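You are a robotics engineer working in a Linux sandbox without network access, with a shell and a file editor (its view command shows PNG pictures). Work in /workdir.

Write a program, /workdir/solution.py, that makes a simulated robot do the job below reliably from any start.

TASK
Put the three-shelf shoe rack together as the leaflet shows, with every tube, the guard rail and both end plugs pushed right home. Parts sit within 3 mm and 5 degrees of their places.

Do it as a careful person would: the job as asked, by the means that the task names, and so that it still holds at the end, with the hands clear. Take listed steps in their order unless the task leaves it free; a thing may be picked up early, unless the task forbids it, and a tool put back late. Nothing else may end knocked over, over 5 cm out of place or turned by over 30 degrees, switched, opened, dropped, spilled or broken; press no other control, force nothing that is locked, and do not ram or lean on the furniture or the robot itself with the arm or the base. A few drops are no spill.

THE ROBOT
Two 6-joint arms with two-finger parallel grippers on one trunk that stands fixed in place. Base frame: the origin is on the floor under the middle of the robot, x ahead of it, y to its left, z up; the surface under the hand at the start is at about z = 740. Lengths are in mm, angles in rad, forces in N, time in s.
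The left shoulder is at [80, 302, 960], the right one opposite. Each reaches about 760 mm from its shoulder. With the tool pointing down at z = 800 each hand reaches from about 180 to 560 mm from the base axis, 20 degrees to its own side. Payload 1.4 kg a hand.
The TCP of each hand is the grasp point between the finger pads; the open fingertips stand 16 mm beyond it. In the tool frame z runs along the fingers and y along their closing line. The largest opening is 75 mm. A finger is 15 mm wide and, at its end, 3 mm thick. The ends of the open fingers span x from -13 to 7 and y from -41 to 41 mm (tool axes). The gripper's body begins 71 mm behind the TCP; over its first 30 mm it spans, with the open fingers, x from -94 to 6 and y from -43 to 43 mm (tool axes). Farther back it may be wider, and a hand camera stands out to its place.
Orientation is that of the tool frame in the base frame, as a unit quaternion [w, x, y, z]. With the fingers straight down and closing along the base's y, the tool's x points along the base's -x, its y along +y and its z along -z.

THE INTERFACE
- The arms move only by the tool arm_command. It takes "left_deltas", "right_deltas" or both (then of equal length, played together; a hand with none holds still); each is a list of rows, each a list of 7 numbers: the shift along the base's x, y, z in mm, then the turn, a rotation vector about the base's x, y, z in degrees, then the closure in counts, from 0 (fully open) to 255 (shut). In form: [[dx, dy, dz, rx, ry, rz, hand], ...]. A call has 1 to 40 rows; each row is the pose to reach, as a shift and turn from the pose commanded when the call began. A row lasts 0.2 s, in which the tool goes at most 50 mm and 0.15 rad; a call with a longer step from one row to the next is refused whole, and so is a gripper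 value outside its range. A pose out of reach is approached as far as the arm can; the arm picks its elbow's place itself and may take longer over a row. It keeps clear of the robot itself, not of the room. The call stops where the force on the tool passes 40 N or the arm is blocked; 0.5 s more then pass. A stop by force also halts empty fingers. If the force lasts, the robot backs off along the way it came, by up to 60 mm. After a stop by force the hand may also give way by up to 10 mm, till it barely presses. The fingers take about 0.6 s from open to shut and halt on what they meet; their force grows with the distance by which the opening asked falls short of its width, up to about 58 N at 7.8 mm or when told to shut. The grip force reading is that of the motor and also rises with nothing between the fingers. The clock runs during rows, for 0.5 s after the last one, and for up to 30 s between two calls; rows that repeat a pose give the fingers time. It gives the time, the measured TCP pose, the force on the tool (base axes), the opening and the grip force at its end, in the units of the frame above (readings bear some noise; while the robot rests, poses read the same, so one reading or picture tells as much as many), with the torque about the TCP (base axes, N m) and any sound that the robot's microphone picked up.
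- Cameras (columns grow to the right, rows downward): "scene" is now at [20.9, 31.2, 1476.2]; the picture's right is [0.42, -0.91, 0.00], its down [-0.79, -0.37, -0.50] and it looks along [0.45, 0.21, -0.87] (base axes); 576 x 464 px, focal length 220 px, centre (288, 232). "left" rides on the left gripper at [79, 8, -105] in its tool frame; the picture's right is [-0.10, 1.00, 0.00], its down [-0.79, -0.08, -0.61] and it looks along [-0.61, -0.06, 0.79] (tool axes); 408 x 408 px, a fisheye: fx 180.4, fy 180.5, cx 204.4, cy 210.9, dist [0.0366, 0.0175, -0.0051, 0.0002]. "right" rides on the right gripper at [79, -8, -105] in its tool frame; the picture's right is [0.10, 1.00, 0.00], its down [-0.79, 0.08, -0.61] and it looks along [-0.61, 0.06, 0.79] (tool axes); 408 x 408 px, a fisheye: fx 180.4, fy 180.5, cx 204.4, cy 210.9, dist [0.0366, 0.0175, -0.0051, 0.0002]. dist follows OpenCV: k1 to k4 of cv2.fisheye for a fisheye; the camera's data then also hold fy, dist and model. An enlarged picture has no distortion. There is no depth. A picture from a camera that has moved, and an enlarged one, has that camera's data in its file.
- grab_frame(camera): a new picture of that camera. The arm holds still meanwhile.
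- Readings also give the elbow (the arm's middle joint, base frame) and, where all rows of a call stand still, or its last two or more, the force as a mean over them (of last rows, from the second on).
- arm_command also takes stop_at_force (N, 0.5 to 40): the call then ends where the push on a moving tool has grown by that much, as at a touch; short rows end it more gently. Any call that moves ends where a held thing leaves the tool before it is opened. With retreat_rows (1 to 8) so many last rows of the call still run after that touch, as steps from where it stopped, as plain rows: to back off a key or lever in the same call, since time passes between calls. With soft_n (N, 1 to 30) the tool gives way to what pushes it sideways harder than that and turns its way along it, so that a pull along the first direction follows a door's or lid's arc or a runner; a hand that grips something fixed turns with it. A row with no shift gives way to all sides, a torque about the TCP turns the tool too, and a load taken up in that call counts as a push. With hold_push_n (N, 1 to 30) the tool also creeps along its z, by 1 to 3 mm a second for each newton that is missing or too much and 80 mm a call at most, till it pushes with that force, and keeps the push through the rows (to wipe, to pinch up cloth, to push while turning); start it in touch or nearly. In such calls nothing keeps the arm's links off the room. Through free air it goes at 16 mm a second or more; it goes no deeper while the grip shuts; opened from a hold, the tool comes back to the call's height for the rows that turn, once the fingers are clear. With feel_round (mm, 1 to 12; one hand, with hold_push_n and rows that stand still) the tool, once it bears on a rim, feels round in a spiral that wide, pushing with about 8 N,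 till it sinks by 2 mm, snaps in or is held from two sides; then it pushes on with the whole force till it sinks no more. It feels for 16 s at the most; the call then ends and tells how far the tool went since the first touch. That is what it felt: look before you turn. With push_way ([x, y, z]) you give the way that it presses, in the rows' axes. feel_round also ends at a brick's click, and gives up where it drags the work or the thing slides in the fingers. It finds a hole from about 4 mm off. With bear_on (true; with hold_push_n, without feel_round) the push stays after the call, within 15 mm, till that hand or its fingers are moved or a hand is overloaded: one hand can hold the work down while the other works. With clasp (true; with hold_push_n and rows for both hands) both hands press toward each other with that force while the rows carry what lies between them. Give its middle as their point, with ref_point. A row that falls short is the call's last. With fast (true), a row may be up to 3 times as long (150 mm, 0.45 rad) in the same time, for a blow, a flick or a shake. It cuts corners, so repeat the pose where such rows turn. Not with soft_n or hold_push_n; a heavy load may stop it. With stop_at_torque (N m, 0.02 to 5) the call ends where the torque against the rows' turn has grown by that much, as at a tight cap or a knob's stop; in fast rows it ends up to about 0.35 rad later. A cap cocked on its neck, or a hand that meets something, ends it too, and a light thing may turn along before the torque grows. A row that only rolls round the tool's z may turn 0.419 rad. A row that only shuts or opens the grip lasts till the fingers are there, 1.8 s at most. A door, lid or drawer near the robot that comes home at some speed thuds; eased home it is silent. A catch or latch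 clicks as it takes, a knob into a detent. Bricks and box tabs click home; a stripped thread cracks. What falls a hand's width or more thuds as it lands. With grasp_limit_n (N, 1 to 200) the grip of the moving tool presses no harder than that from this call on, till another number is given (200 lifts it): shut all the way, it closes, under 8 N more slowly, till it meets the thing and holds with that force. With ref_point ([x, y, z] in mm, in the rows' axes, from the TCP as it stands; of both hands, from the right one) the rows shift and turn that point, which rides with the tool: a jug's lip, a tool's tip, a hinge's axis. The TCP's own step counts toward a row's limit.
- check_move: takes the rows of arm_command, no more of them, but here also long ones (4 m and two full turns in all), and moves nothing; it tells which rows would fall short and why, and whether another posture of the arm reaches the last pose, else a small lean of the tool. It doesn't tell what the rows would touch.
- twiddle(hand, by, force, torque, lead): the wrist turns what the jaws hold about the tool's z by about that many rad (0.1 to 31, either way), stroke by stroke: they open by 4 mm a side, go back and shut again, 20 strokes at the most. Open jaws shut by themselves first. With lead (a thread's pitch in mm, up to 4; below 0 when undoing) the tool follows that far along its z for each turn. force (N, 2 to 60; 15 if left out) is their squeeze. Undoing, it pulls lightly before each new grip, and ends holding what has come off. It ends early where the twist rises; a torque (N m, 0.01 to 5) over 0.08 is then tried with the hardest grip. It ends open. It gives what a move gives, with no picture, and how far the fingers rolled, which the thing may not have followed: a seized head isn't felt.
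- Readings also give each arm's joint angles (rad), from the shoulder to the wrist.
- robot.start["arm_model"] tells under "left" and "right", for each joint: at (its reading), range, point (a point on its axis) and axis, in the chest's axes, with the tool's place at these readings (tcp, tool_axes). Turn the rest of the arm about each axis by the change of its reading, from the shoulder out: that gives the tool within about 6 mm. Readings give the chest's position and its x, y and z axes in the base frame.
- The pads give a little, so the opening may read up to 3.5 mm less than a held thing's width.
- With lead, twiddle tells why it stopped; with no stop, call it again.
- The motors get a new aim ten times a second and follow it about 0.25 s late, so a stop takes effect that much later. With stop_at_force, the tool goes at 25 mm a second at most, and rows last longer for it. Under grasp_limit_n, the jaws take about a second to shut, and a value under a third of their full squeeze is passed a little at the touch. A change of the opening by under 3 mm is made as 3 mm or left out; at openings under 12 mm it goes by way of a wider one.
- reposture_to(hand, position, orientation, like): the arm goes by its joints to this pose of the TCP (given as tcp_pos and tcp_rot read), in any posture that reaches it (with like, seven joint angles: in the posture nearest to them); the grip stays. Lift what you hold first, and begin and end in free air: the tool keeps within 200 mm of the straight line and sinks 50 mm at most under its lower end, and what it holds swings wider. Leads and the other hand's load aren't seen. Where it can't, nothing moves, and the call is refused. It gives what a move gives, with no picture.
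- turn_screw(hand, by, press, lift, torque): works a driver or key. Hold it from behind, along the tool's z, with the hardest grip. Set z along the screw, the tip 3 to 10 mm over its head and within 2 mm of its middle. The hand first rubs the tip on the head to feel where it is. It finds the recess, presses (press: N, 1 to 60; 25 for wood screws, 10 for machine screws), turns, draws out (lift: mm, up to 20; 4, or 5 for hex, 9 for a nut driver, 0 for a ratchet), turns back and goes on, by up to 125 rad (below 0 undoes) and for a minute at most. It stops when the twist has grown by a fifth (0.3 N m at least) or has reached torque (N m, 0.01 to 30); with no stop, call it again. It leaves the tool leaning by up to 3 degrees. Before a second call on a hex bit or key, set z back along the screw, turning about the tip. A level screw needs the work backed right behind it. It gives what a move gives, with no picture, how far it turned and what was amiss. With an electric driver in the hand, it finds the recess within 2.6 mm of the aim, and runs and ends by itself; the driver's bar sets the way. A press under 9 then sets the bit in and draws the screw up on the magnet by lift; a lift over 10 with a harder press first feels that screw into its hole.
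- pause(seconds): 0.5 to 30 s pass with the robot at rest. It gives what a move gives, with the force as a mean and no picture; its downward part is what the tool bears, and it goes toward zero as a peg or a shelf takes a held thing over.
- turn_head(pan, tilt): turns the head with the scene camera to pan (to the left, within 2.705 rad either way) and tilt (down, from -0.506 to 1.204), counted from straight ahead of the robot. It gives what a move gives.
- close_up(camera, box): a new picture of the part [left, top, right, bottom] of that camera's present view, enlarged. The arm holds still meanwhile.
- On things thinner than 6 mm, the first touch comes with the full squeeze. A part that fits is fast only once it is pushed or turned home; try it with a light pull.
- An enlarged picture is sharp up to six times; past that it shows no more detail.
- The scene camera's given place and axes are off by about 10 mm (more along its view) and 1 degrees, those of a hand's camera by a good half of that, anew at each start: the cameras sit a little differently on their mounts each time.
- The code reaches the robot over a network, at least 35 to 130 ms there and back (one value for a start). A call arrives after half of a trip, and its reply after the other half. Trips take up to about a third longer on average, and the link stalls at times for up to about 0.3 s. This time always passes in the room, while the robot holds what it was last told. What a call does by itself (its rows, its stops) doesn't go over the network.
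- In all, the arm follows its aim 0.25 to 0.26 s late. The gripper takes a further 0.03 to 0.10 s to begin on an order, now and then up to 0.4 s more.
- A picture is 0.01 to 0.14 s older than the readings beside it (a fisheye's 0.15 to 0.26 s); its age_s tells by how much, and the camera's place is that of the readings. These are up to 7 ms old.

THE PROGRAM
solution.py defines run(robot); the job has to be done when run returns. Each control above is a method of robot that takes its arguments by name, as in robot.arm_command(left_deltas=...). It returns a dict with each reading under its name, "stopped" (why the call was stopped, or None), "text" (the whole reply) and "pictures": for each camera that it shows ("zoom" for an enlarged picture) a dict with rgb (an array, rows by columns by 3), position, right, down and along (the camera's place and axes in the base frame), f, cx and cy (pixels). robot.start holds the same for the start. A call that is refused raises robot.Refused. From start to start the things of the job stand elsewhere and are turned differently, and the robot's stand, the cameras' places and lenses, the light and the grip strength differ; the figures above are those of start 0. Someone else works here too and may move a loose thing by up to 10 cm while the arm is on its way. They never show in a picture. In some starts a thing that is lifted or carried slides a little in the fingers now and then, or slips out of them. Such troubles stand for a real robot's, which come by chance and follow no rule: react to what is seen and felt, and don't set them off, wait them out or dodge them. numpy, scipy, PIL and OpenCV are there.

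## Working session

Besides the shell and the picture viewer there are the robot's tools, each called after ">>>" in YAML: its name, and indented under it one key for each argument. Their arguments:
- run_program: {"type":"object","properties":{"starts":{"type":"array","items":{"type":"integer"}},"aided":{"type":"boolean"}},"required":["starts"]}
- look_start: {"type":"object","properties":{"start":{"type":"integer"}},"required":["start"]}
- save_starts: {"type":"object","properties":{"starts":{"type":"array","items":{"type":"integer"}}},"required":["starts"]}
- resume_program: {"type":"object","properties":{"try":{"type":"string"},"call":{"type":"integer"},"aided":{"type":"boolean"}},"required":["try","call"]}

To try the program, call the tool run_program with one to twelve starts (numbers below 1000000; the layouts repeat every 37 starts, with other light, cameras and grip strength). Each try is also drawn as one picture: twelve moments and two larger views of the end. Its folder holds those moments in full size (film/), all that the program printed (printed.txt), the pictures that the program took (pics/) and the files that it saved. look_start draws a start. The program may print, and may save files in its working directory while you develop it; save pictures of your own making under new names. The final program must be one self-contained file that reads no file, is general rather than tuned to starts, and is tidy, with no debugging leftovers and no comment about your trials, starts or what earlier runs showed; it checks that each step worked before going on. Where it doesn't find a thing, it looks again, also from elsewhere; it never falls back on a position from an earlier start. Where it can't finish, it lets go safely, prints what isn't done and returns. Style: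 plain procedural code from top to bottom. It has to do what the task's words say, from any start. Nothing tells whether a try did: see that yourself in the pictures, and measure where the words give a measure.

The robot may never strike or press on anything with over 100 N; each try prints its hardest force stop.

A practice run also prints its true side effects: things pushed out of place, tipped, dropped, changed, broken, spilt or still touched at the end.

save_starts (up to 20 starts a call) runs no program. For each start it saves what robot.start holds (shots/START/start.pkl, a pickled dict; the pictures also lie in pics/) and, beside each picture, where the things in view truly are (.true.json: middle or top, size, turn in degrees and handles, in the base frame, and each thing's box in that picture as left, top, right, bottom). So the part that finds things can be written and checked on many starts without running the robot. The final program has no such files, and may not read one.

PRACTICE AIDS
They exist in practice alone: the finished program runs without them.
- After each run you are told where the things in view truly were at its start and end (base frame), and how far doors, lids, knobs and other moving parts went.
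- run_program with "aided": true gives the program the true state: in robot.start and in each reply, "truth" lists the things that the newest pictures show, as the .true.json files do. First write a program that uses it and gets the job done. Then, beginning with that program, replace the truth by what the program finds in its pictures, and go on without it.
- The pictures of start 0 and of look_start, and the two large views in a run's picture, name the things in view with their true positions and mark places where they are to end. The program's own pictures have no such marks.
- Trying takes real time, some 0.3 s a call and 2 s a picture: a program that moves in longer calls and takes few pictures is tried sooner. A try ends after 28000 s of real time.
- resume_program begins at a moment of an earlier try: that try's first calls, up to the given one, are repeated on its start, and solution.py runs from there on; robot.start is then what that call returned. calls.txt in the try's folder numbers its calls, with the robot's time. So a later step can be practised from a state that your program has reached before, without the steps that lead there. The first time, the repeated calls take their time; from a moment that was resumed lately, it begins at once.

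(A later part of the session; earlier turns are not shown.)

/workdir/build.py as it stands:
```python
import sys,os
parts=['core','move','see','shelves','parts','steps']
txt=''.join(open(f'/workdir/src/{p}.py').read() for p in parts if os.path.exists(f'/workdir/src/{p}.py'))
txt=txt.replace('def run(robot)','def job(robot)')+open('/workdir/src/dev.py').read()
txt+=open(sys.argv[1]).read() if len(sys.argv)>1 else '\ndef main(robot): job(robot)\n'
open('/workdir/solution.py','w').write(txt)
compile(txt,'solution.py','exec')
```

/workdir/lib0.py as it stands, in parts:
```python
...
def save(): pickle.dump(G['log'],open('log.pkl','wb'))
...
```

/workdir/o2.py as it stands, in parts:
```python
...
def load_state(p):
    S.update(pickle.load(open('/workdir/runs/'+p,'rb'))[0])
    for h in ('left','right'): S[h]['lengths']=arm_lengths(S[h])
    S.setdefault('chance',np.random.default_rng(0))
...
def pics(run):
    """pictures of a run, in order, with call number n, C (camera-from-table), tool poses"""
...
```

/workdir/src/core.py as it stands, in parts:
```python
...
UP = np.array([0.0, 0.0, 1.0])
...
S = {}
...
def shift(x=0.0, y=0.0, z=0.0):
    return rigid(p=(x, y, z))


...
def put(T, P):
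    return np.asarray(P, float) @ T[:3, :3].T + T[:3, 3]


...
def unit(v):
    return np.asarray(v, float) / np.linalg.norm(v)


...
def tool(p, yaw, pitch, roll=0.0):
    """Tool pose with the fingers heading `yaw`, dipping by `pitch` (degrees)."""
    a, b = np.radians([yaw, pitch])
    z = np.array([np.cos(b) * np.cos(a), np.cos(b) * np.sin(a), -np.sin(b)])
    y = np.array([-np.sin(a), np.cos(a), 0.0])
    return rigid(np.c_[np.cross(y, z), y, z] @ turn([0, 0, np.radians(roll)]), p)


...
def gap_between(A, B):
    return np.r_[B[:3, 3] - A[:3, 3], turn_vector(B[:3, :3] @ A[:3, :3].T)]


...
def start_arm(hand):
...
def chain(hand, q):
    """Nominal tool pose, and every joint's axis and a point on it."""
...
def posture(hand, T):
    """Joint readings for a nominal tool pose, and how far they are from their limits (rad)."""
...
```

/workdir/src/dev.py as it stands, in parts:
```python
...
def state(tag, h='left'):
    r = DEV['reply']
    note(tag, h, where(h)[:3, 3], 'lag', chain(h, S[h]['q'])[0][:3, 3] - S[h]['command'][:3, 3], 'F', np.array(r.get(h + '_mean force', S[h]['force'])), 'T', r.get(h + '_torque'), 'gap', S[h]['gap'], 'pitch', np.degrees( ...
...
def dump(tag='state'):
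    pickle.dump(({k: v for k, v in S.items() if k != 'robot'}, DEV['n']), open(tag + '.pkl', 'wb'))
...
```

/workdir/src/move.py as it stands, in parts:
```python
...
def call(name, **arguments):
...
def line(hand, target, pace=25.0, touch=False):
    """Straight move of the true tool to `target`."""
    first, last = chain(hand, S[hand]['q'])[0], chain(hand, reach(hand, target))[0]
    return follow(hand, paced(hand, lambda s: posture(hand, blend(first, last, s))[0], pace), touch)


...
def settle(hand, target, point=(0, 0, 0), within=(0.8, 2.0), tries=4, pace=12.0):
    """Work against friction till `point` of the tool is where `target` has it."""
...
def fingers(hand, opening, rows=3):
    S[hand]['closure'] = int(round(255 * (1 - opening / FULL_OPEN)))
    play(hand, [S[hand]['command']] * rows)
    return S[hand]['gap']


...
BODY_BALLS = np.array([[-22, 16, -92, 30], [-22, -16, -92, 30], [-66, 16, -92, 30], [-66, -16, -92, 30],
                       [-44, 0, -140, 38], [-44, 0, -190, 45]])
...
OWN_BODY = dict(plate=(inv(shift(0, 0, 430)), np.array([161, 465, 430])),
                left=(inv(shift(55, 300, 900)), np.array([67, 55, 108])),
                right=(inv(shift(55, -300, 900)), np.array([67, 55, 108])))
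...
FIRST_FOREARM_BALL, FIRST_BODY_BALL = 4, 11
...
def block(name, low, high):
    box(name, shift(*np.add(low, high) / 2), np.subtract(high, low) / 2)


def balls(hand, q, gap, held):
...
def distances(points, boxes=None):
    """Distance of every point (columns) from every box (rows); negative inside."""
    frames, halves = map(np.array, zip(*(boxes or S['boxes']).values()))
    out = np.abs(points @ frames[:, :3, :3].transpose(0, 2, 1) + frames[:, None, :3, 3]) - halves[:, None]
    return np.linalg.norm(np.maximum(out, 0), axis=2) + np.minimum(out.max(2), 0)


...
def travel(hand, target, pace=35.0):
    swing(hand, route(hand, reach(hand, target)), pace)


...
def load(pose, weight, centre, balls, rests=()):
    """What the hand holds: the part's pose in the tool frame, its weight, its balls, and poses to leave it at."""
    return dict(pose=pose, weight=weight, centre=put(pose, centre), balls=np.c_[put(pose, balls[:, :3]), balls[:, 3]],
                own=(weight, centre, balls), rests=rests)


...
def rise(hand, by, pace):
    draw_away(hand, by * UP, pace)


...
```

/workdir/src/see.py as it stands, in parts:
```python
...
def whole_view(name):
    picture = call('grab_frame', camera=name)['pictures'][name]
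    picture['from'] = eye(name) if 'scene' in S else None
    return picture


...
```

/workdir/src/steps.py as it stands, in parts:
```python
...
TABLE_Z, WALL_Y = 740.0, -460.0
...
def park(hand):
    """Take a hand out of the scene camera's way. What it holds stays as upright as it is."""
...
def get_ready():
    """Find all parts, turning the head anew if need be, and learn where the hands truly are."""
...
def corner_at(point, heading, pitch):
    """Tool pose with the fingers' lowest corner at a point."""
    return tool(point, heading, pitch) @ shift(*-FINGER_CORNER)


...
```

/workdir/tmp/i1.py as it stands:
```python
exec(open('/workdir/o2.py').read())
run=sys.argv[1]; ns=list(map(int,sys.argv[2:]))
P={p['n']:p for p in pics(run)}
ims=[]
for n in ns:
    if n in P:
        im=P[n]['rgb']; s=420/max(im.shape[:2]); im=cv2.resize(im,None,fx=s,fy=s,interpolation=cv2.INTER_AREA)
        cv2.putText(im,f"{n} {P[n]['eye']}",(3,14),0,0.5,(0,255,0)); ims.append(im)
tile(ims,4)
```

View /workdir/tmp/a.png

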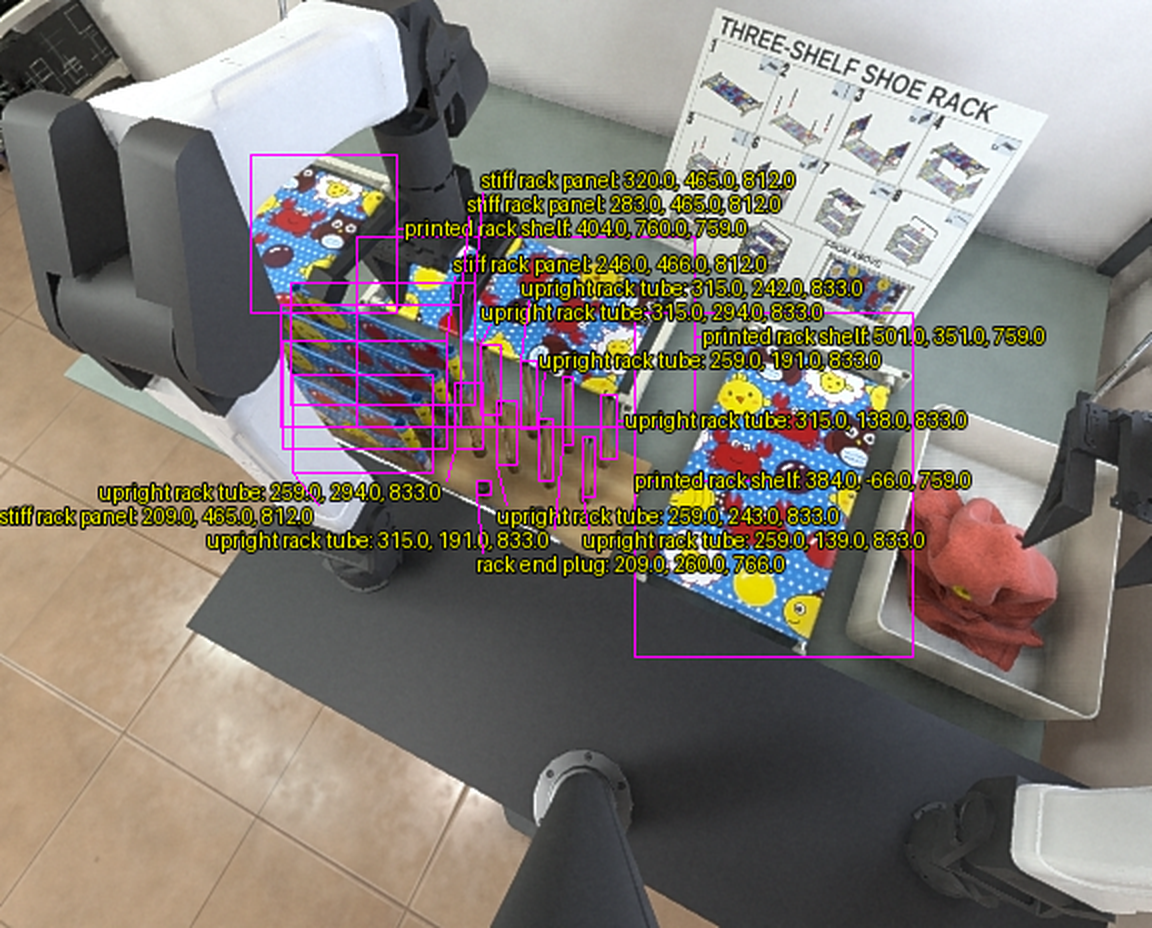

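```bash
cd /workdir && cat > tmp/x5.py <<'E'
def probe(hand, poses):
    c = S[hand]['command']
    rows = [[*map(float, s[:3]), *map(float, np.degrees(s[3:])), S[hand]['closure']] for s in [gap_between(c, T) for T in poses]]
    try: return S['robot'].check_move(**{hand + '_deltas': rows})['text']
    except S['robot'].Refused as e: return 'REFUSED ' + str(e)
def main(robot):
    S.update(robot=robot, lenses=robot.start['pictures'], boxes={}, chance=np.random.default_rng(0))
    for hand in ('left', 'right'): start_arm(hand)
    block('room', (-400, -900, 0), (1400, WALL_Y, 1600)); block('not yet seen', (120, -900, 0), (1400, 1400, 920))
    park('left')
    travel('right', tool([260, 0, 980], 60, 80)); fingers('right', 20)
    print(probe('right', [tool([240, 50, 950], 90, 80)] + [tool([x, 50, 820], 90, 80) for x in range(240, 130, -5)]))
    print(probe('right', [tool([240, 50, 950], 0, 120)] + [tool([x, 50, 820], 0, 120) for x in range(240, 130, -5)]))
    travel('right', tool([300, -150, 950], 100, 25))
    whole_view('right'); close_view_box = call('close_up', camera='right', box=[60, 60, 300, 300])
E
python3 build.py tmp/x5.py
```

```text
(no output)
```

>>> run_program:
  starts: [23]

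```text
start 23: the program ran to its end; ended at 19 s after 5 calls; force stops 0; side effects: none; picture: runs/051_start23/film.png
truly, at the start (base frame, mm): printed rack shelf middle [501.0, 351.0, 759.0], turned -90.0 degrees; printed rack shelf middle [404.0, 760.0, 759.0], turned 0.0 degrees; printed rack shelf middle [384.0, -66.0, 759.0], turned -1.0 degrees; upright rack tube middle [259.0, 294.0, 833.0], turned -90.0 degrees; upright rack tube middle [259.0, 243.0, 833.0], turned -90.0 degrees; upright rack tube middle [259.0, 191.0, 833.0], turned -90.0 degrees; upright rack tube middle [259.0, 139.0, 833.0], turned -90.0 degrees; upright rack tube middle [315.0, 294.0, 833.0], turned -90.0 degrees; upright rack tube middle [315.0, 242.0, 833.0], turned -90.0 degrees; upright rack tube middle [315.0, 191.0, 833.0], turned -90.0 degrees; upright rack tube middle [315.0, 138.0, 833.0], turned -90.0 degrees; stiff rack panel middle [209.0, 465.0, 812.0], turned -90.0 degrees; stiff rack panel middle [246.0, 466.0, 812.0], turned -90.0 degrees; stiff rack panel middle [283.0, 465.0, 812.0], turned -90.0 degrees; stiff rack panel middle [320.0, 465.0, 812.0], turned -90.0 degrees; rack end plug middle [209.0, 260.0, 766.0], turned -90.0 degrees
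truly, at the end (base frame, mm): printed rack shelf middle [501.0, 351.0, 759.0], turned -90.0 degrees; printed rack shelf middle [404.0, 760.0, 759.0], turned 0.0 degrees; printed rack shelf middle [384.0, -66.0, 759.0], turned -1.0 degrees; upright rack tube middle [259.0, 294.0, 833.0], turned -90.0 degrees; upright rack tube middle [259.0, 243.0, 833.0], turned -90.0 degrees; upright rack tube middle [259.0, 191.0, 833.0], turned -90.0 degrees; upright rack tube middle [259.0, 139.0, 833.0], turned -90.0 degrees; upright rack tube middle [315.0, 294.0, 833.0], turned -90.0 degrees; upright rack tube middle [315.0, 242.0, 833.0], turned -90.0 degrees; upright rack tube middle [315.0, 191.0, 833.0], turned -90.0 degrees; upright rack tube middle [315.0, 138.0, 833.0], turned -90.0 degrees; stiff rack panel middle [209.0, 465.0, 812.0], turned -90.0 degrees; stiff rack panel middle [246.0, 466.0, 812.0], turned -90.0 degrees; stiff rack panel middle [283.0, 465.0, 812.0], turned -90.0 degrees; stiff rack panel middle [320.0, 465.0, 812.0], turned -90.0 degrees; rack end plug middle [209.0, 260.0, 766.0], turned -90.0 degrees
right hand would fall short: row 13, 14, 15, 16, 17, 18, 19, 20, 21, 22, 23 (row 13: the arm would meet the robot's body; short by 7.0 mm and 0.0 rad; no clear posture reaches the last pose from here)
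right hand would fall short: row 1, 2, 16, 17, 18, 19, 20, 21, 22, 23 (row 1: joint 4 at its end (1 is at the shoulder); short by 34.0 mm and 0.716 rad; no clear posture reaches the last pose from here)
Traceback (most recent call last):
  File "solution.py", line 2637, in run
    try: main(robot)
         ~~~~^^^^^^^
  File "solution.py", line 2688, in main
    travel('right', tool([300, -150, 950], 100, 25))
    ~~~~~~^^^^^^^^^^^^^^^^^^^^^^^^^^^^^^^^^^^^^^^^^^
  File "solution.py", line 513, in travel
    swing(hand, route(hand, reach(hand, target)), pace)
                ~~~~~^^^^^^^^^^^^^^^^^^^^^^^^^^^
  File "solution.py", line 507, in route
    raise Failed(f'the {hand} arm finds no free way')
<run_path>.Failed: the right arm finds no free way
```

```bash
cd /workdir && cat > tmp/x5.py <<'E'
import re
def probe(hand, poses):
    c = S[hand]['command']
    rows = [[*map(float, s[:3]), *map(float, np.degrees(s[3:])), S[hand]['closure']] for s in [gap_between(c, T) for T in poses]]
    try: return S['robot'].check_move(**{hand + '_deltas': rows})['text']
    except S['robot'].Refused as e: return 'REFUSED ' + str(e)
def trunk_gap(hand, T, gap):
    q, m = posture(hand, T)
    c, r = balls(hand, q, gap, None)
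    c = c + put(chain(hand, q)[0], BODY_BALLS[0, :3]) - c[FIRST_BODY_BALL]
    return (distances(c, OWN_BODY) - r)[:, FIRST_FOREARM_BALL:].min(), m, q
def main(robot):
    S.update(robot=robot, lenses=robot.start['pictures'], boxes={}, chance=np.random.default_rng(0))
    for hand in ('left', 'right'): start_arm(hand)
    block('room', (-400, -900, 0), (1400, WALL_Y, 1600)); block('not yet seen', (120, -900, 0), (1400, 1400, 920))
    park('left')
    rng = np.random.default_rng(1); out = []
    travel('right', tool([300, -100, 1040], 110, 40, 0))
    whole_view('right'); call('close_up', camera='right', box=[60, 60, 300, 300])
    for hand in ('right', 'left'):
        travel(hand, tool([280, -40, 990], 50, 75) if hand == 'right' else tool([330, 250, 1020], -10, 75))
        for gap in (20, 40):
            fingers(hand, gap)
            n = 0
            while n < (130 if gap == 20 else 30):
                y = rng.uniform(-150, 230) if hand == 'right' else rng.uniform(100, 330)
                G = tool([0, 0, 0], rng.uniform(-120, 120), rng.uniform(20, 140), rng.choice([0, 0, 90, -90, rng.uniform(-90, 90)]))
                down = rng.random() < 0.4
                p0, d = (np.array([rng.uniform(110, 200), y, 990]), -UP) if down else (np.array([360, y, rng.uniform(765, 860)]), np.array([-1., 0, 0]))
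                s = np.arange(0, 240, 5.0); g = [trunk_gap(hand, shift(*p0 + v * d) @ G, gap) for v in s]
                hit = [k for k, v in enumerate(g) if v[0] < 0]
                if not hit or hit[0] < 9 or hit[0] > len(s) - 8: continue
                k = hit[0]
                if min(v[1] for v in g[k - 8:k + 7]) < 0.08 or np.abs(g[k][2] - S[hand]['q']).max() > 1.7: continue
                poses = [shift(*p0 + v * d) @ G for v in s[k] - 40 + np.arange(38) * 2.0]
                up = shift(z=max(0, 960 - poses[0][2, 3])) @ poses[0]
                lead = [up if posture(hand, up)[1] > 0.05 else poses[0]]
                text = probe(hand, lead + poses); n += 1
                out.append((hand, S[hand]['gap'], poses, text))
        park(hand)
    pickle.dump(out, open('probes.pkl', 'wb'))
E
python3 build.py tmp/x5.py
```

```text
(no output)
```

>>> run_program:
  starts: [23]

```text
start 23: the program ran to its end; ended at 127 s after 332 calls; force stops 0; side effects: none; picture: runs/052_start23/film.png
truly, at the start (base frame, mm): printed rack shelf middle [501.0, 351.0, 759.0], turned -90.0 degrees; printed rack shelf middle [404.0, 760.0, 759.0], turned 0.0 degrees; printed rack shelf middle [384.0, -66.0, 759.0], turned -1.0 degrees; upright rack tube middle [259.0, 294.0, 833.0], turned -90.0 degrees; upright rack tube middle [259.0, 243.0, 833.0], turned -90.0 degrees; upright rack tube middle [259.0, 191.0, 833.0], turned -90.0 degrees; upright rack tube middle [259.0, 139.0, 833.0], turned -90.0 degrees; upright rack tube middle [315.0, 294.0, 833.0], turned -90.0 degrees; upright rack tube middle [315.0, 242.0, 833.0], turned -90.0 degrees; upright rack tube middle [315.0, 191.0, 833.0], turned -90.0 degrees; upright rack tube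 middle [315.0, 138.0, 833.0], turned -90.0 degrees; stiff rack panel middle [209.0, 465.0, 812.0], turned -90.0 degrees; stiff rack panel middle [246.0, 466.0, 812.0], turned -90.0 degrees; stiff rack panel middle [283.0, 465.0, 812.0], turned -90.0 degrees; stiff rack panel middle [320.0, 465.0, 812.0], turned -90.0 degrees; rack end plug middle [209.0, 260.0, 766.0], turned -90.0 degrees
truly, at the end (base frame, mm): printed rack shelf middle [501.0, 351.0, 759.0], turned -90.0 degrees; printed rack shelf middle [404.0, 760.0, 759.0], turned 0.0 degrees; printed rack shelf middle [384.0, -66.0, 759.0], turned -1.0 degrees; upright rack tube middle [259.0, 294.0, 833.0], turned -90.0 degrees; upright rack tube middle [259.0, 243.0, 833.0], turned -90.0 degrees; upright rack tube middle [259.0, 191.0, 833.0], turned -90.0 degrees; upright rack tube middle [259.0, 139.0, 833.0], turned -90.0 degrees; upright rack tube middle [315.0, 294.0, 833.0], turned -90.0 degrees; upright rack tube middle [315.0, 242.0, 833.0], turned -90.0 degrees; upright rack tube middle [315.0, 191.0, 833.0], turned -90.0 degrees; upright rack tube middle [315.0, 138.0, 833.0], turned -90.0 degrees; stiff rack panel middle [209.0, 465.0, 812.0], turned -90.0 degrees; stiff rack panel middle [246.0, 466.0, 812.0], turned -90.0 degrees; stiff rack panel middle [283.0, 465.0, 812.0], turned -90.0 degrees; stiff rack panel middle [320.0, 465.0, 812.0], turned -90.0 degrees; rack end plug middle [209.0, 260.0, 766.0], turned -90.0 degrees
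```

```bash
cd /workdir && cat > tmp/j3.py <<'E'
exec(open('/workdir/o2.py').read())
import re
load_state('052_start23/end.pkl')
P=pickle.load(open('runs/052_start23/probes.pkl','rb')); D=[]
for hand,gap,poses,text in P:
    m=re.search(r'\(row (\d+): ([^;]*); short by ([\d.]+)',text)
    if not m: D.append((hand,gap,poses,None,text[:60])); continue
    D.append((hand,gap,poses,int(m.group(1))-2,m.group(2),float(m.group(3))))
from collections import Counter
print(Counter(d[4] for d in D))
def gaps(hand,T,gap):
    q,m=posture(hand,T); c,r=balls(hand,q,gap,None)
    c=c+put(chain(hand,q)[0],BODY_BALLS[0,:3])-c[FIRST_BODY_BALL]
    return (distances(c,OWN_BODY)-r)[:,FIRST_FOREARM_BALL:]
R={}
for d in D:
    if d[3] is not None and 'body' in d[4] and d[3]>=1:
        g=gaps(d[0],d[2][d[3]],d[1]); b=np.unravel_index(g.argmin(),g.shape)
        down=abs(d[2][0][2,3]-d[2][1][2,3])>1
        R.setdefault((int(b[0]),int(b[1])+4,'down' if down else 'in'),[]).append((round(g.min()),d[5]))
for k in sorted(R): print(k,sorted(v[0] for v in R[k]))
print(Counter(d[5] for d in D if len(d)>5 and 'body' in d[4]).most_common(8))
pickle.dump(D,open('tmp/probes.pkl','wb'))
E
python3 tmp/j3.py; python3 tmp/i1.py 052_start23 $(python3 -c "
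exec(open('/workdir/o2.py').read()); print(*[p['n'] for p in pics('052_start23')])")
```

```text
Counter({"the arm would meet the robot's body": 311, 'every row is in reach': 9})
(0, 10, 'in') [-11]
(0, 11, 'in') [-12, -12, -11, 2, 2]
(0, 12, 'in') [-8, -7, -5, -3, -3, -2, -2, 0, 5]
(0, 13, 'in') [-12, -7, -4, -2, -1, 0, 2, 3, 7, 7, 7, 8, 8, 8]
(0, 14, 'in') [-2, 0, 3]
(0, 15, 'in') [-12, 2]
(0, 17, 'down') [-16, -10, -9, -9, -6, 6]
(0, 17, 'in') [-22, -15, -13, -13, -12, -12, -10, -8, -6, -5, -3, -2, -2, 0, 1, 1, 2, 2, 2, 3, 3, 3, 3, 4, 4, 4, 4, 4, 4, 4, 4, 4, 4, 5, 5, 5, 5, 5, 5]
(0, 21, 'down') [-6, -6, -6, -5, -5, -5, -5, -5, -5, -5, -5, -4, -4, -4, -4, -3, -2, -2, -2, -1, 0, 0, 2, 2, 3, 5]
(0, 21, 'in') [-14, -13, -5, -5, -3, -3, -2, -2, -1, 0, 0, 0, 1, 1, 2, 3, 3, 3, 3, 4, 4, 4, 4, 4, 4, 5, 5, 5, 6, 6]
(0, 22, 'down') [6]
(0, 22, 'in') [-3, -1, -1, 0, 0, 2, 5, 7, 9]
(0, 23, 'down') [1, 5, 10]
(0, 23, 'in') [-2, -1, 3, 3, 9]
(0, 24, 'in') [-4, -2, -2, 0, 0, 1, 3, 3, 4, 4, 4, 5, 5, 6, 6]
(0, 25, 'in') [-4, -3, 0, 1, 1, 2, 4, 6, 10]
(0, 26, 'down') [-7, -6, -6, -5, -5, -5, -5, -5, -5, -5, -5, -5, -5, -4, -4, -4, -4, -4, -4, -4, -4, -4, -4, -3, -3, -3, -2, -2, -2, -1, -1, 0, 1, 3]
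(0, 26, 'in') [-12, -11, -11, -5, -1, -1, 0, 0, 0, 1, 1, 2, 2, 3, 3, 3, 3, 3, 3, 3, 3, 4, 4, 4, 4, 4, 5, 5, 5, 6, 6]
(0, 27, 'down') [5, 7]
(0, 27, 'in') [-4, -3, 0, 1]
(0, 28, 'down') [3, 5, 7, 9]
(0, 28, 'in') [-5, 2, 3, 9]
(0, 29, 'in') [-5, -4, 1, 2, 4, 4, 5, 6]
(0, 30, 'in') [-5, -2, -2]
(1, 10, 'in') [-5]
(1, 11, 'down') [13]
(1, 17, 'down') [-21, -20, -19, -13, -4, 2, 11]
(1, 17, 'in') [-29, -22, -22, -22, -19, -19, -18, -17, -16, -15, -14, -14, -13, -11, -10, -9, -7, -4, -1, 0, 1, 1, 3]
(1, 24, 'down') [8]
(1, 26, 'down') [3]
[(4.0, 144), (3.0, 89), (5.0, 70), (6.0, 3), (19.0, 1), (20.0, 1), (7.0, 1), (47.0, 1)]
```

View /workdir/tmp/a.png

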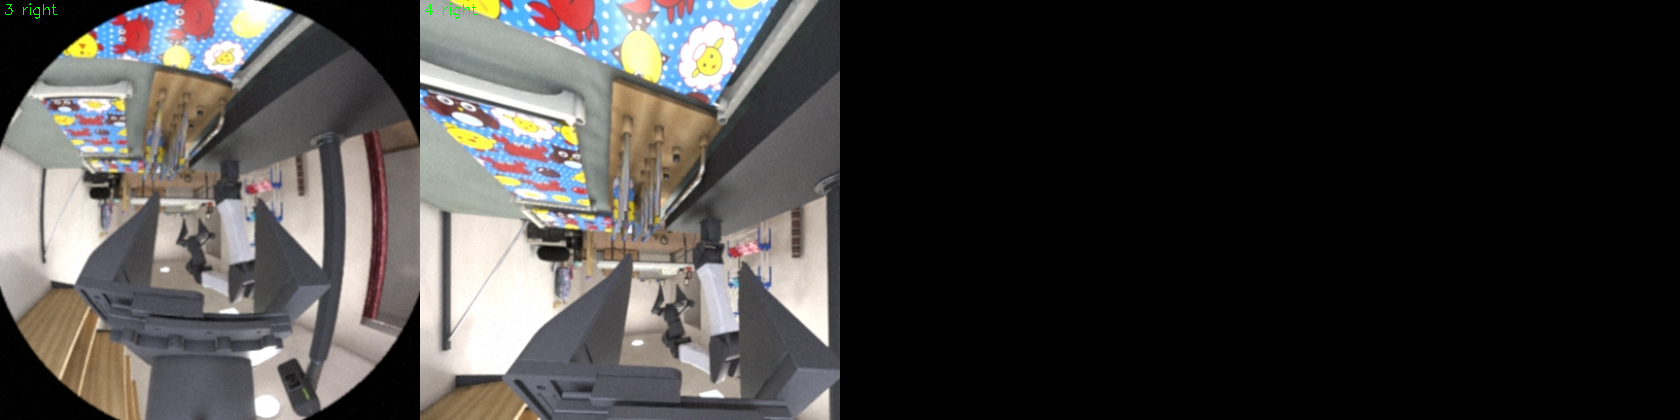

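```bash
cd /workdir && cat > tmp/j4.py <<'E'
exec(open('/workdir/o2.py').read())
load_state('052_start23/end.pkl')
D=pickle.load(open('tmp/probes.pkl','rb'))
rows=[]
for d in D:
    if d[3] is None or d[3]<1 or d[5]>7: continue
    T=d[2][d[3]]; way=unit(T[:3,3]-d[2][d[3]-1][:3,3]); T=shift(*-way*d[5])@T
    g=d[1]/2
    tips=put(T,[[x,s*(g+y),16] for x in (7,-3) for s in (-1,1) for y in (0,3)])
    q,m=posture(d[0],T); c,r=balls(d[0],q,d[1],None); c=c+put(chain(d[0],q)[0],BODY_BALLS[0,:3])-c[FIRST_BODY_BALL]
    G=(distances(c,OWN_BODY)-r)[:,4:]; b=np.unravel_index(G.argmin(),G.shape)
    if b[1]+4 in (21,26) and b[0]==0:
        if way[2]<-.5: rows.append(('down',tips[tips[:,2].argmin()].round(0),T[:3,2].round(2)))
        else: rows.append(('in',tips[tips[:,0].argmin()].round(0),T[:3,2].round(2)))
for r in sorted([r for r in rows if r[0]=='in'],key=lambda r:r[1][2])[::2]: print(*r)
for r in sorted([r for r in rows if r[0]=='down'],key=lambda r:r[1][0])[::4]: print(*r)
E
python3 tmp/j4.py; python3 -c "
from PIL import Image; import glob
f=sorted(glob.glob('runs/052_start23/pics/*zoom*.png'))[-1]; a=Image.open(f); w=a.width; print(a.size); a.crop((int(w*.45),0,w,int(w*.6))).resize((990,1080),Image.LANCZOS).save('tmp/a.png')"
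```

```text
in [149. 110. 757.] [-0.44  0.15 -0.89]
in [152. 302. 761.] [-0.54  0.12 -0.83]
in [149. 167. 763.] [-0.5  -0.25 -0.83]
in [156. 246. 765.] [-0.56  0.08 -0.82]
in [151. 289. 770.] [-0.61 -0.28 -0.74]
in [158. -65. 778.] [-0.43 -0.11 -0.89]
in [163. 288. 780.] [-0.14  0.42 -0.9 ]
in [164. 171. 786.] [-0.15 -0.11 -0.98]
in [164. 323. 788.] [-0.28  0.55 -0.79]
in [166.  86. 797.] [-0.37  0.27 -0.89]
in [165. 137. 799.] [-0.17  0.12 -0.98]
in [ 165. -156.  801.] [-0.73  0.02 -0.69]
in [164. 295. 801.] [-0.55  0.26 -0.79]
in [165. 202. 802.] [-0.63 -0.13 -0.77]
in [165.  30. 804.] [-0.42  0.19 -0.89]
in [168. 158. 810.] [-0.04 -0.02 -1.  ]
in [ 166. -117.  813.] [-0.3  -0.53 -0.79]
in [ 167. -122.  816.] [-0.07 -0.12 -0.99]
in [165.  85. 820.] [-0.2  0.4 -0.9]
in [164. 205. 824.] [-0.52 -0.04 -0.85]
in [165. 300. 829.] [-0.67 -0.36 -0.65]
in [164. 264. 830.] [-0.33 -0.46 -0.83]
in [167.  54. 836.] [-0.25  0.76 -0.61]
in [165. 194. 837.] [-0.44  0.24 -0.86]
in [165. -67. 838.] [-0.53  0.52 -0.67]
in [165.  50. 841.] [-0.15  0.31 -0.94]
in [165. 108. 842.] [-0.11  0.2  -0.97]
in [165. 239. 842.] [-0.6   0.16 -0.78]
in [165.  65. 847.] [-0.54  0.51 -0.67]
in [169. 216. 849.] [-0.03  0.78 -0.62]
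down [111.  23. 860.] [-0.02  0.53 -0.85]
down [113. 125. 859.] [ 0.09 -0.18 -0.98]
down [123. 151. 860.] [-0.07  0.08 -0.99]
down [ 127. -148.  860.] [-0.06  0.34 -0.94]
down [ 130. -152.  860.] [-0.21  0.03 -0.98]
down [138. -92. 859.] [ 0.    0.17 -0.99]
down [139. 144. 859.] [ 0.09  0.6  -0.79]
down [ 146. -153.  860.] [ 0.41 -0.18 -0.89]
down [148. 133. 860.] [ 0.48  0.56 -0.67]
down [153. 192. 858.] [-0.49 -0.48 -0.73]
down [ 158. -142.  859.] [ 0.03  0.12 -0.99]
down [163. -44. 860.] [ 0.04  0.19 -0.98]
down [175. -94. 860.] [ 0.03  0.09 -1.  ]
down [187. 247. 860.] [-0.24 -0.31 -0.92]
down [199. -47. 859.] [-0.25  0.77 -0.59]
(408, 408)
```

View /workdir/tmp/a.png

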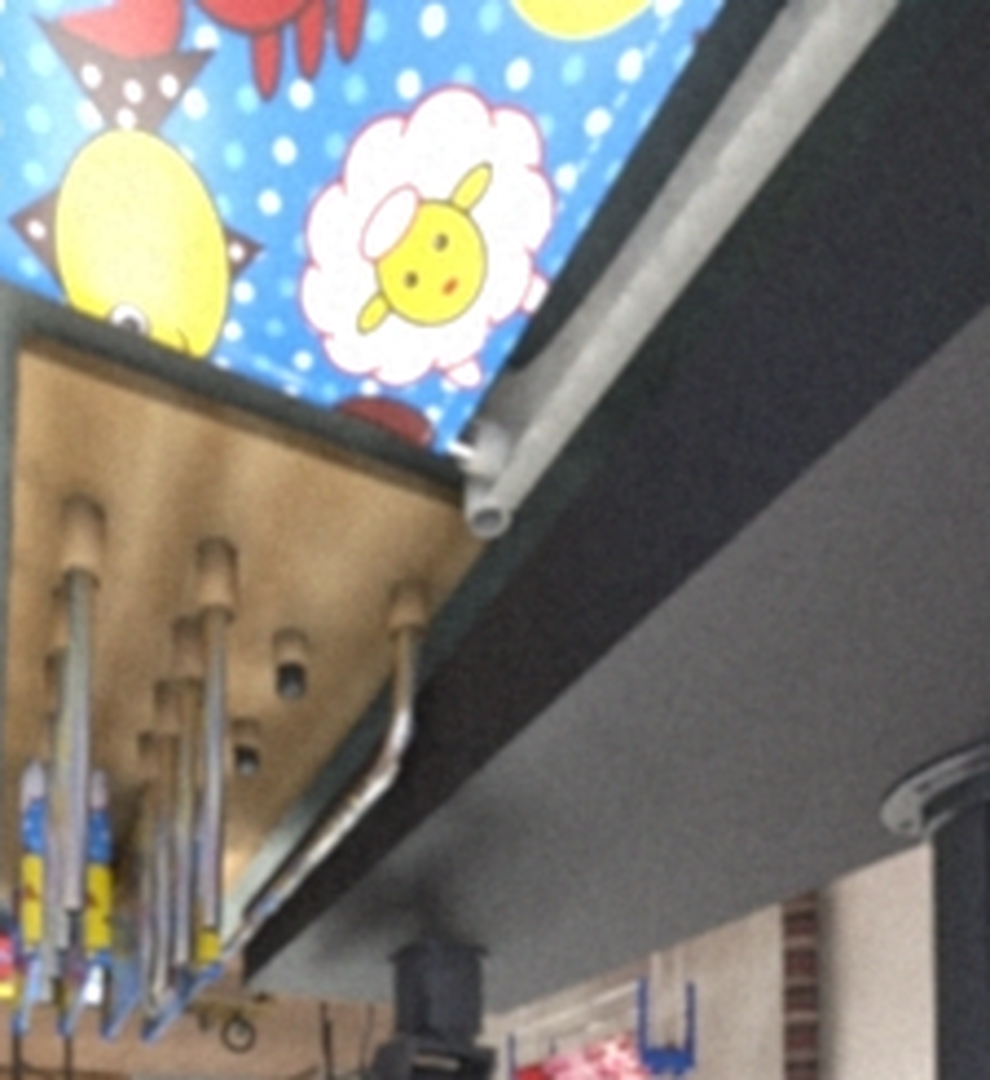

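```bash
cd /workdir && cat > tmp/x5.py <<'E'
def main(robot):
    S.update(robot=robot, lenses=robot.start['pictures'], boxes={}, chance=np.random.default_rng(0))
    for hand in ('left', 'right'): start_arm(hand)
    get_ready()
    y0 = min(T[1, 3] for T in S['tubes']); x0 = S['rail'][0, 3] + 45
    fingers('right', 0)
    G = corner_at(np.array([x0, y0 - 62, 744.0]), 80, 70)
    travel('right', shift(z=120) @ G)
    line('right', shift(z=10) @ G, 10); settle('right', G); state('down', 'right')
    for k in range(1, 9):
        line('right', shift(y=7 * k) @ G, 4, touch=True); state('push', 'right')
        if np.linalg.norm(S['right']['force']) > 22: break
    whole_view('right')
    line('right', G, 8); rise('right', 100, 20); park('right'); whole_view('scene')
E
python3 build.py tmp/x5.py
```

```text
(no output)
```

>>> run_program:
  starts: [20]

```text
start 20: the program ran to its end; ended at 160 s after 80 calls; force stops 1, the hardest at 44 N; side effects: none; picture: runs/053_start20/film.png
truly, at the start (base frame, mm): printed rack shelf middle [595.0, 340.0, 759.0], turned -90.0 degrees; printed rack shelf middle [500.0, 750.0, 759.0], turned 0.0 degrees; printed rack shelf middle [465.0, -61.0, 759.0], turned -1.0 degrees; upright rack tube middle [359.0, 294.0, 833.0], turned -90.0 degrees; upright rack tube middle [359.0, 243.0, 833.0], turned -90.0 degrees; upright rack tube middle [359.0, 191.0, 833.0], turned -90.0 degrees; upright rack tube middle [359.0, 138.0, 833.0], turned -90.0 degrees; upright rack tube middle [415.0, 294.0, 833.0], turned -90.0 degrees; upright rack tube middle [415.0, 242.0, 833.0], turned -90.0 degrees; upright rack tube middle [415.0, 191.0, 833.0], turned -90.0 degrees; upright rack tube middle [415.0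, 138.0, 833.0], turned -90.0 degrees; stiff rack panel middle [309.0, 465.0, 812.0], turned -90.0 degrees; stiff rack panel middle [346.0, 465.0, 812.0], turned -90.0 degrees; stiff rack panel middle [383.0, 465.0, 812.0], turned -90.0 degrees; stiff rack panel middle [420.0, 465.0, 812.0], turned -90.0 degrees; rack end plug middle [309.0, 260.0, 766.0], turned -90.0 degrees
truly, at the end (base frame, mm): printed rack shelf middle [595.0, 340.0, 759.0], turned -90.0 degrees; printed rack shelf middle [500.0, 750.0, 759.0], turned 0.0 degrees; printed rack shelf middle [465.0, -61.0, 759.0], turned -1.0 degrees; upright rack tube middle [365.0, 297.0, 833.0], turned -89.0 degrees; upright rack tube middle [364.0, 243.0, 833.0], turned -89.0 degrees; upright rack tube middle [365.0, 191.0, 833.0], turned -88.0 degrees; upright rack tube middle [370.0, 146.0, 833.0], turned -85.0 degrees; upright rack tube middle [419.0, 296.0, 833.0], turned -89.0 degrees; upright rack tube middle [420.0, 244.0, 833.0], turned -89.0 degrees; upright rack tube middle [422.0, 193.0, 833.0], turned -88.0 degrees; upright rack tube middle [419.0, 142.0, 833.0], turned -87.0 degrees; stiff rack panel middle [312.0, 468.0, 812.0], turned -89.0 degrees; stiff rack panel middle [349.0, 469.0, 812.0], turned -89.0 degrees; stiff rack panel middle [386.0, 470.0, 812.0], turned -89.0 degrees; stiff rack panel middle [423.0, 471.0, 812.0], turned -89.0 degrees; bent guard rail middle [277.0, 343.0, 792.0], turned -89.0 degrees
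```

```bash
cd /workdir && grep -n "down right\|push right\|  !\|Trace" runs/053_start20/trace.txt | cut -c1-220; python3 tmp/i1.py 053_start20 $(python3 -c "
exec(open('/workdir/o2.py').read()); print(*[p['n'] for p in pics('053_start20')][-2:])")
```

```text
33:[65 124s]   ! arm_command stopped in row 5 (right hand): the force on the tool passed its limit at 44 N (the readings are from after the stop); the commanded pose is now the measured one ['stopped in row 5 (right hand
37:[67 128s] down right [321.89  81.49 767.44] lag [0.55 1.54 3.57] F [0.28 1.31 8.34] T [-0.04, -0.01, -0.05] gap 0.00 pitch 68.22
38:[68 130s] push right [320.82  82.43 767.52] lag [2.65 2.46 8.68] F [-1.51 -3.27  8.69] T [0.04, 0.06, 0.04] gap 0.00 pitch 69.24
39:[69 132s] push right [320.47  83.26 767.25] lag [ 3.22 -4.25  8.45] F [-1.56 -3.63  9.85] T [0.04, 0.03, 0.04] gap 0.00 pitch 70.54
40:[70 134s] push right [320.    84.24 767.49] lag [  3.28 -12.     8.48] F [-0.24 -3.   10.59] T [0.13, -0.14, 0.09] gap 0.00 pitch 71.92
41:[71 136s] push right [319.97  85.24 767.49] lag [  3.33 -17.98   8.52] F [-1.56 -6.28 10.94] T [0.19, -0.24, 0.04] gap 0.00 pitch 73.29
42:[72 139s] push right [319.49  86.61 767.06] lag [  2.92 -23.58   8.11] F [ 0.08 -4.53 11.31] T [0.01, -0.14, 0.1] gap 0.00 pitch 74.86
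43:[73 142s] push right [319.19  87.66 767.2 ] lag [  2.7  -29.52   8.27] F [-0.96 -5.74 10.97] T [0.03, -0.18, 0.06] gap 0.00 pitch 75.84
44:[74 146s] push right [318.45  91.29 767.23] lag [  2.02 -32.87   8.35] F [ 0.44 -3.8  11.47] T [-0.16, -0.08, 0.06] gap 0.00 pitch 76.72
45:[75 149s] push right [317.71  96.92 767.33] lag [  1.32 -34.22   8.51] F [-2.31 -8.29 11.5 ] T [-0.23, 0.04, 0.02] gap 0.00 pitch 77.12
```

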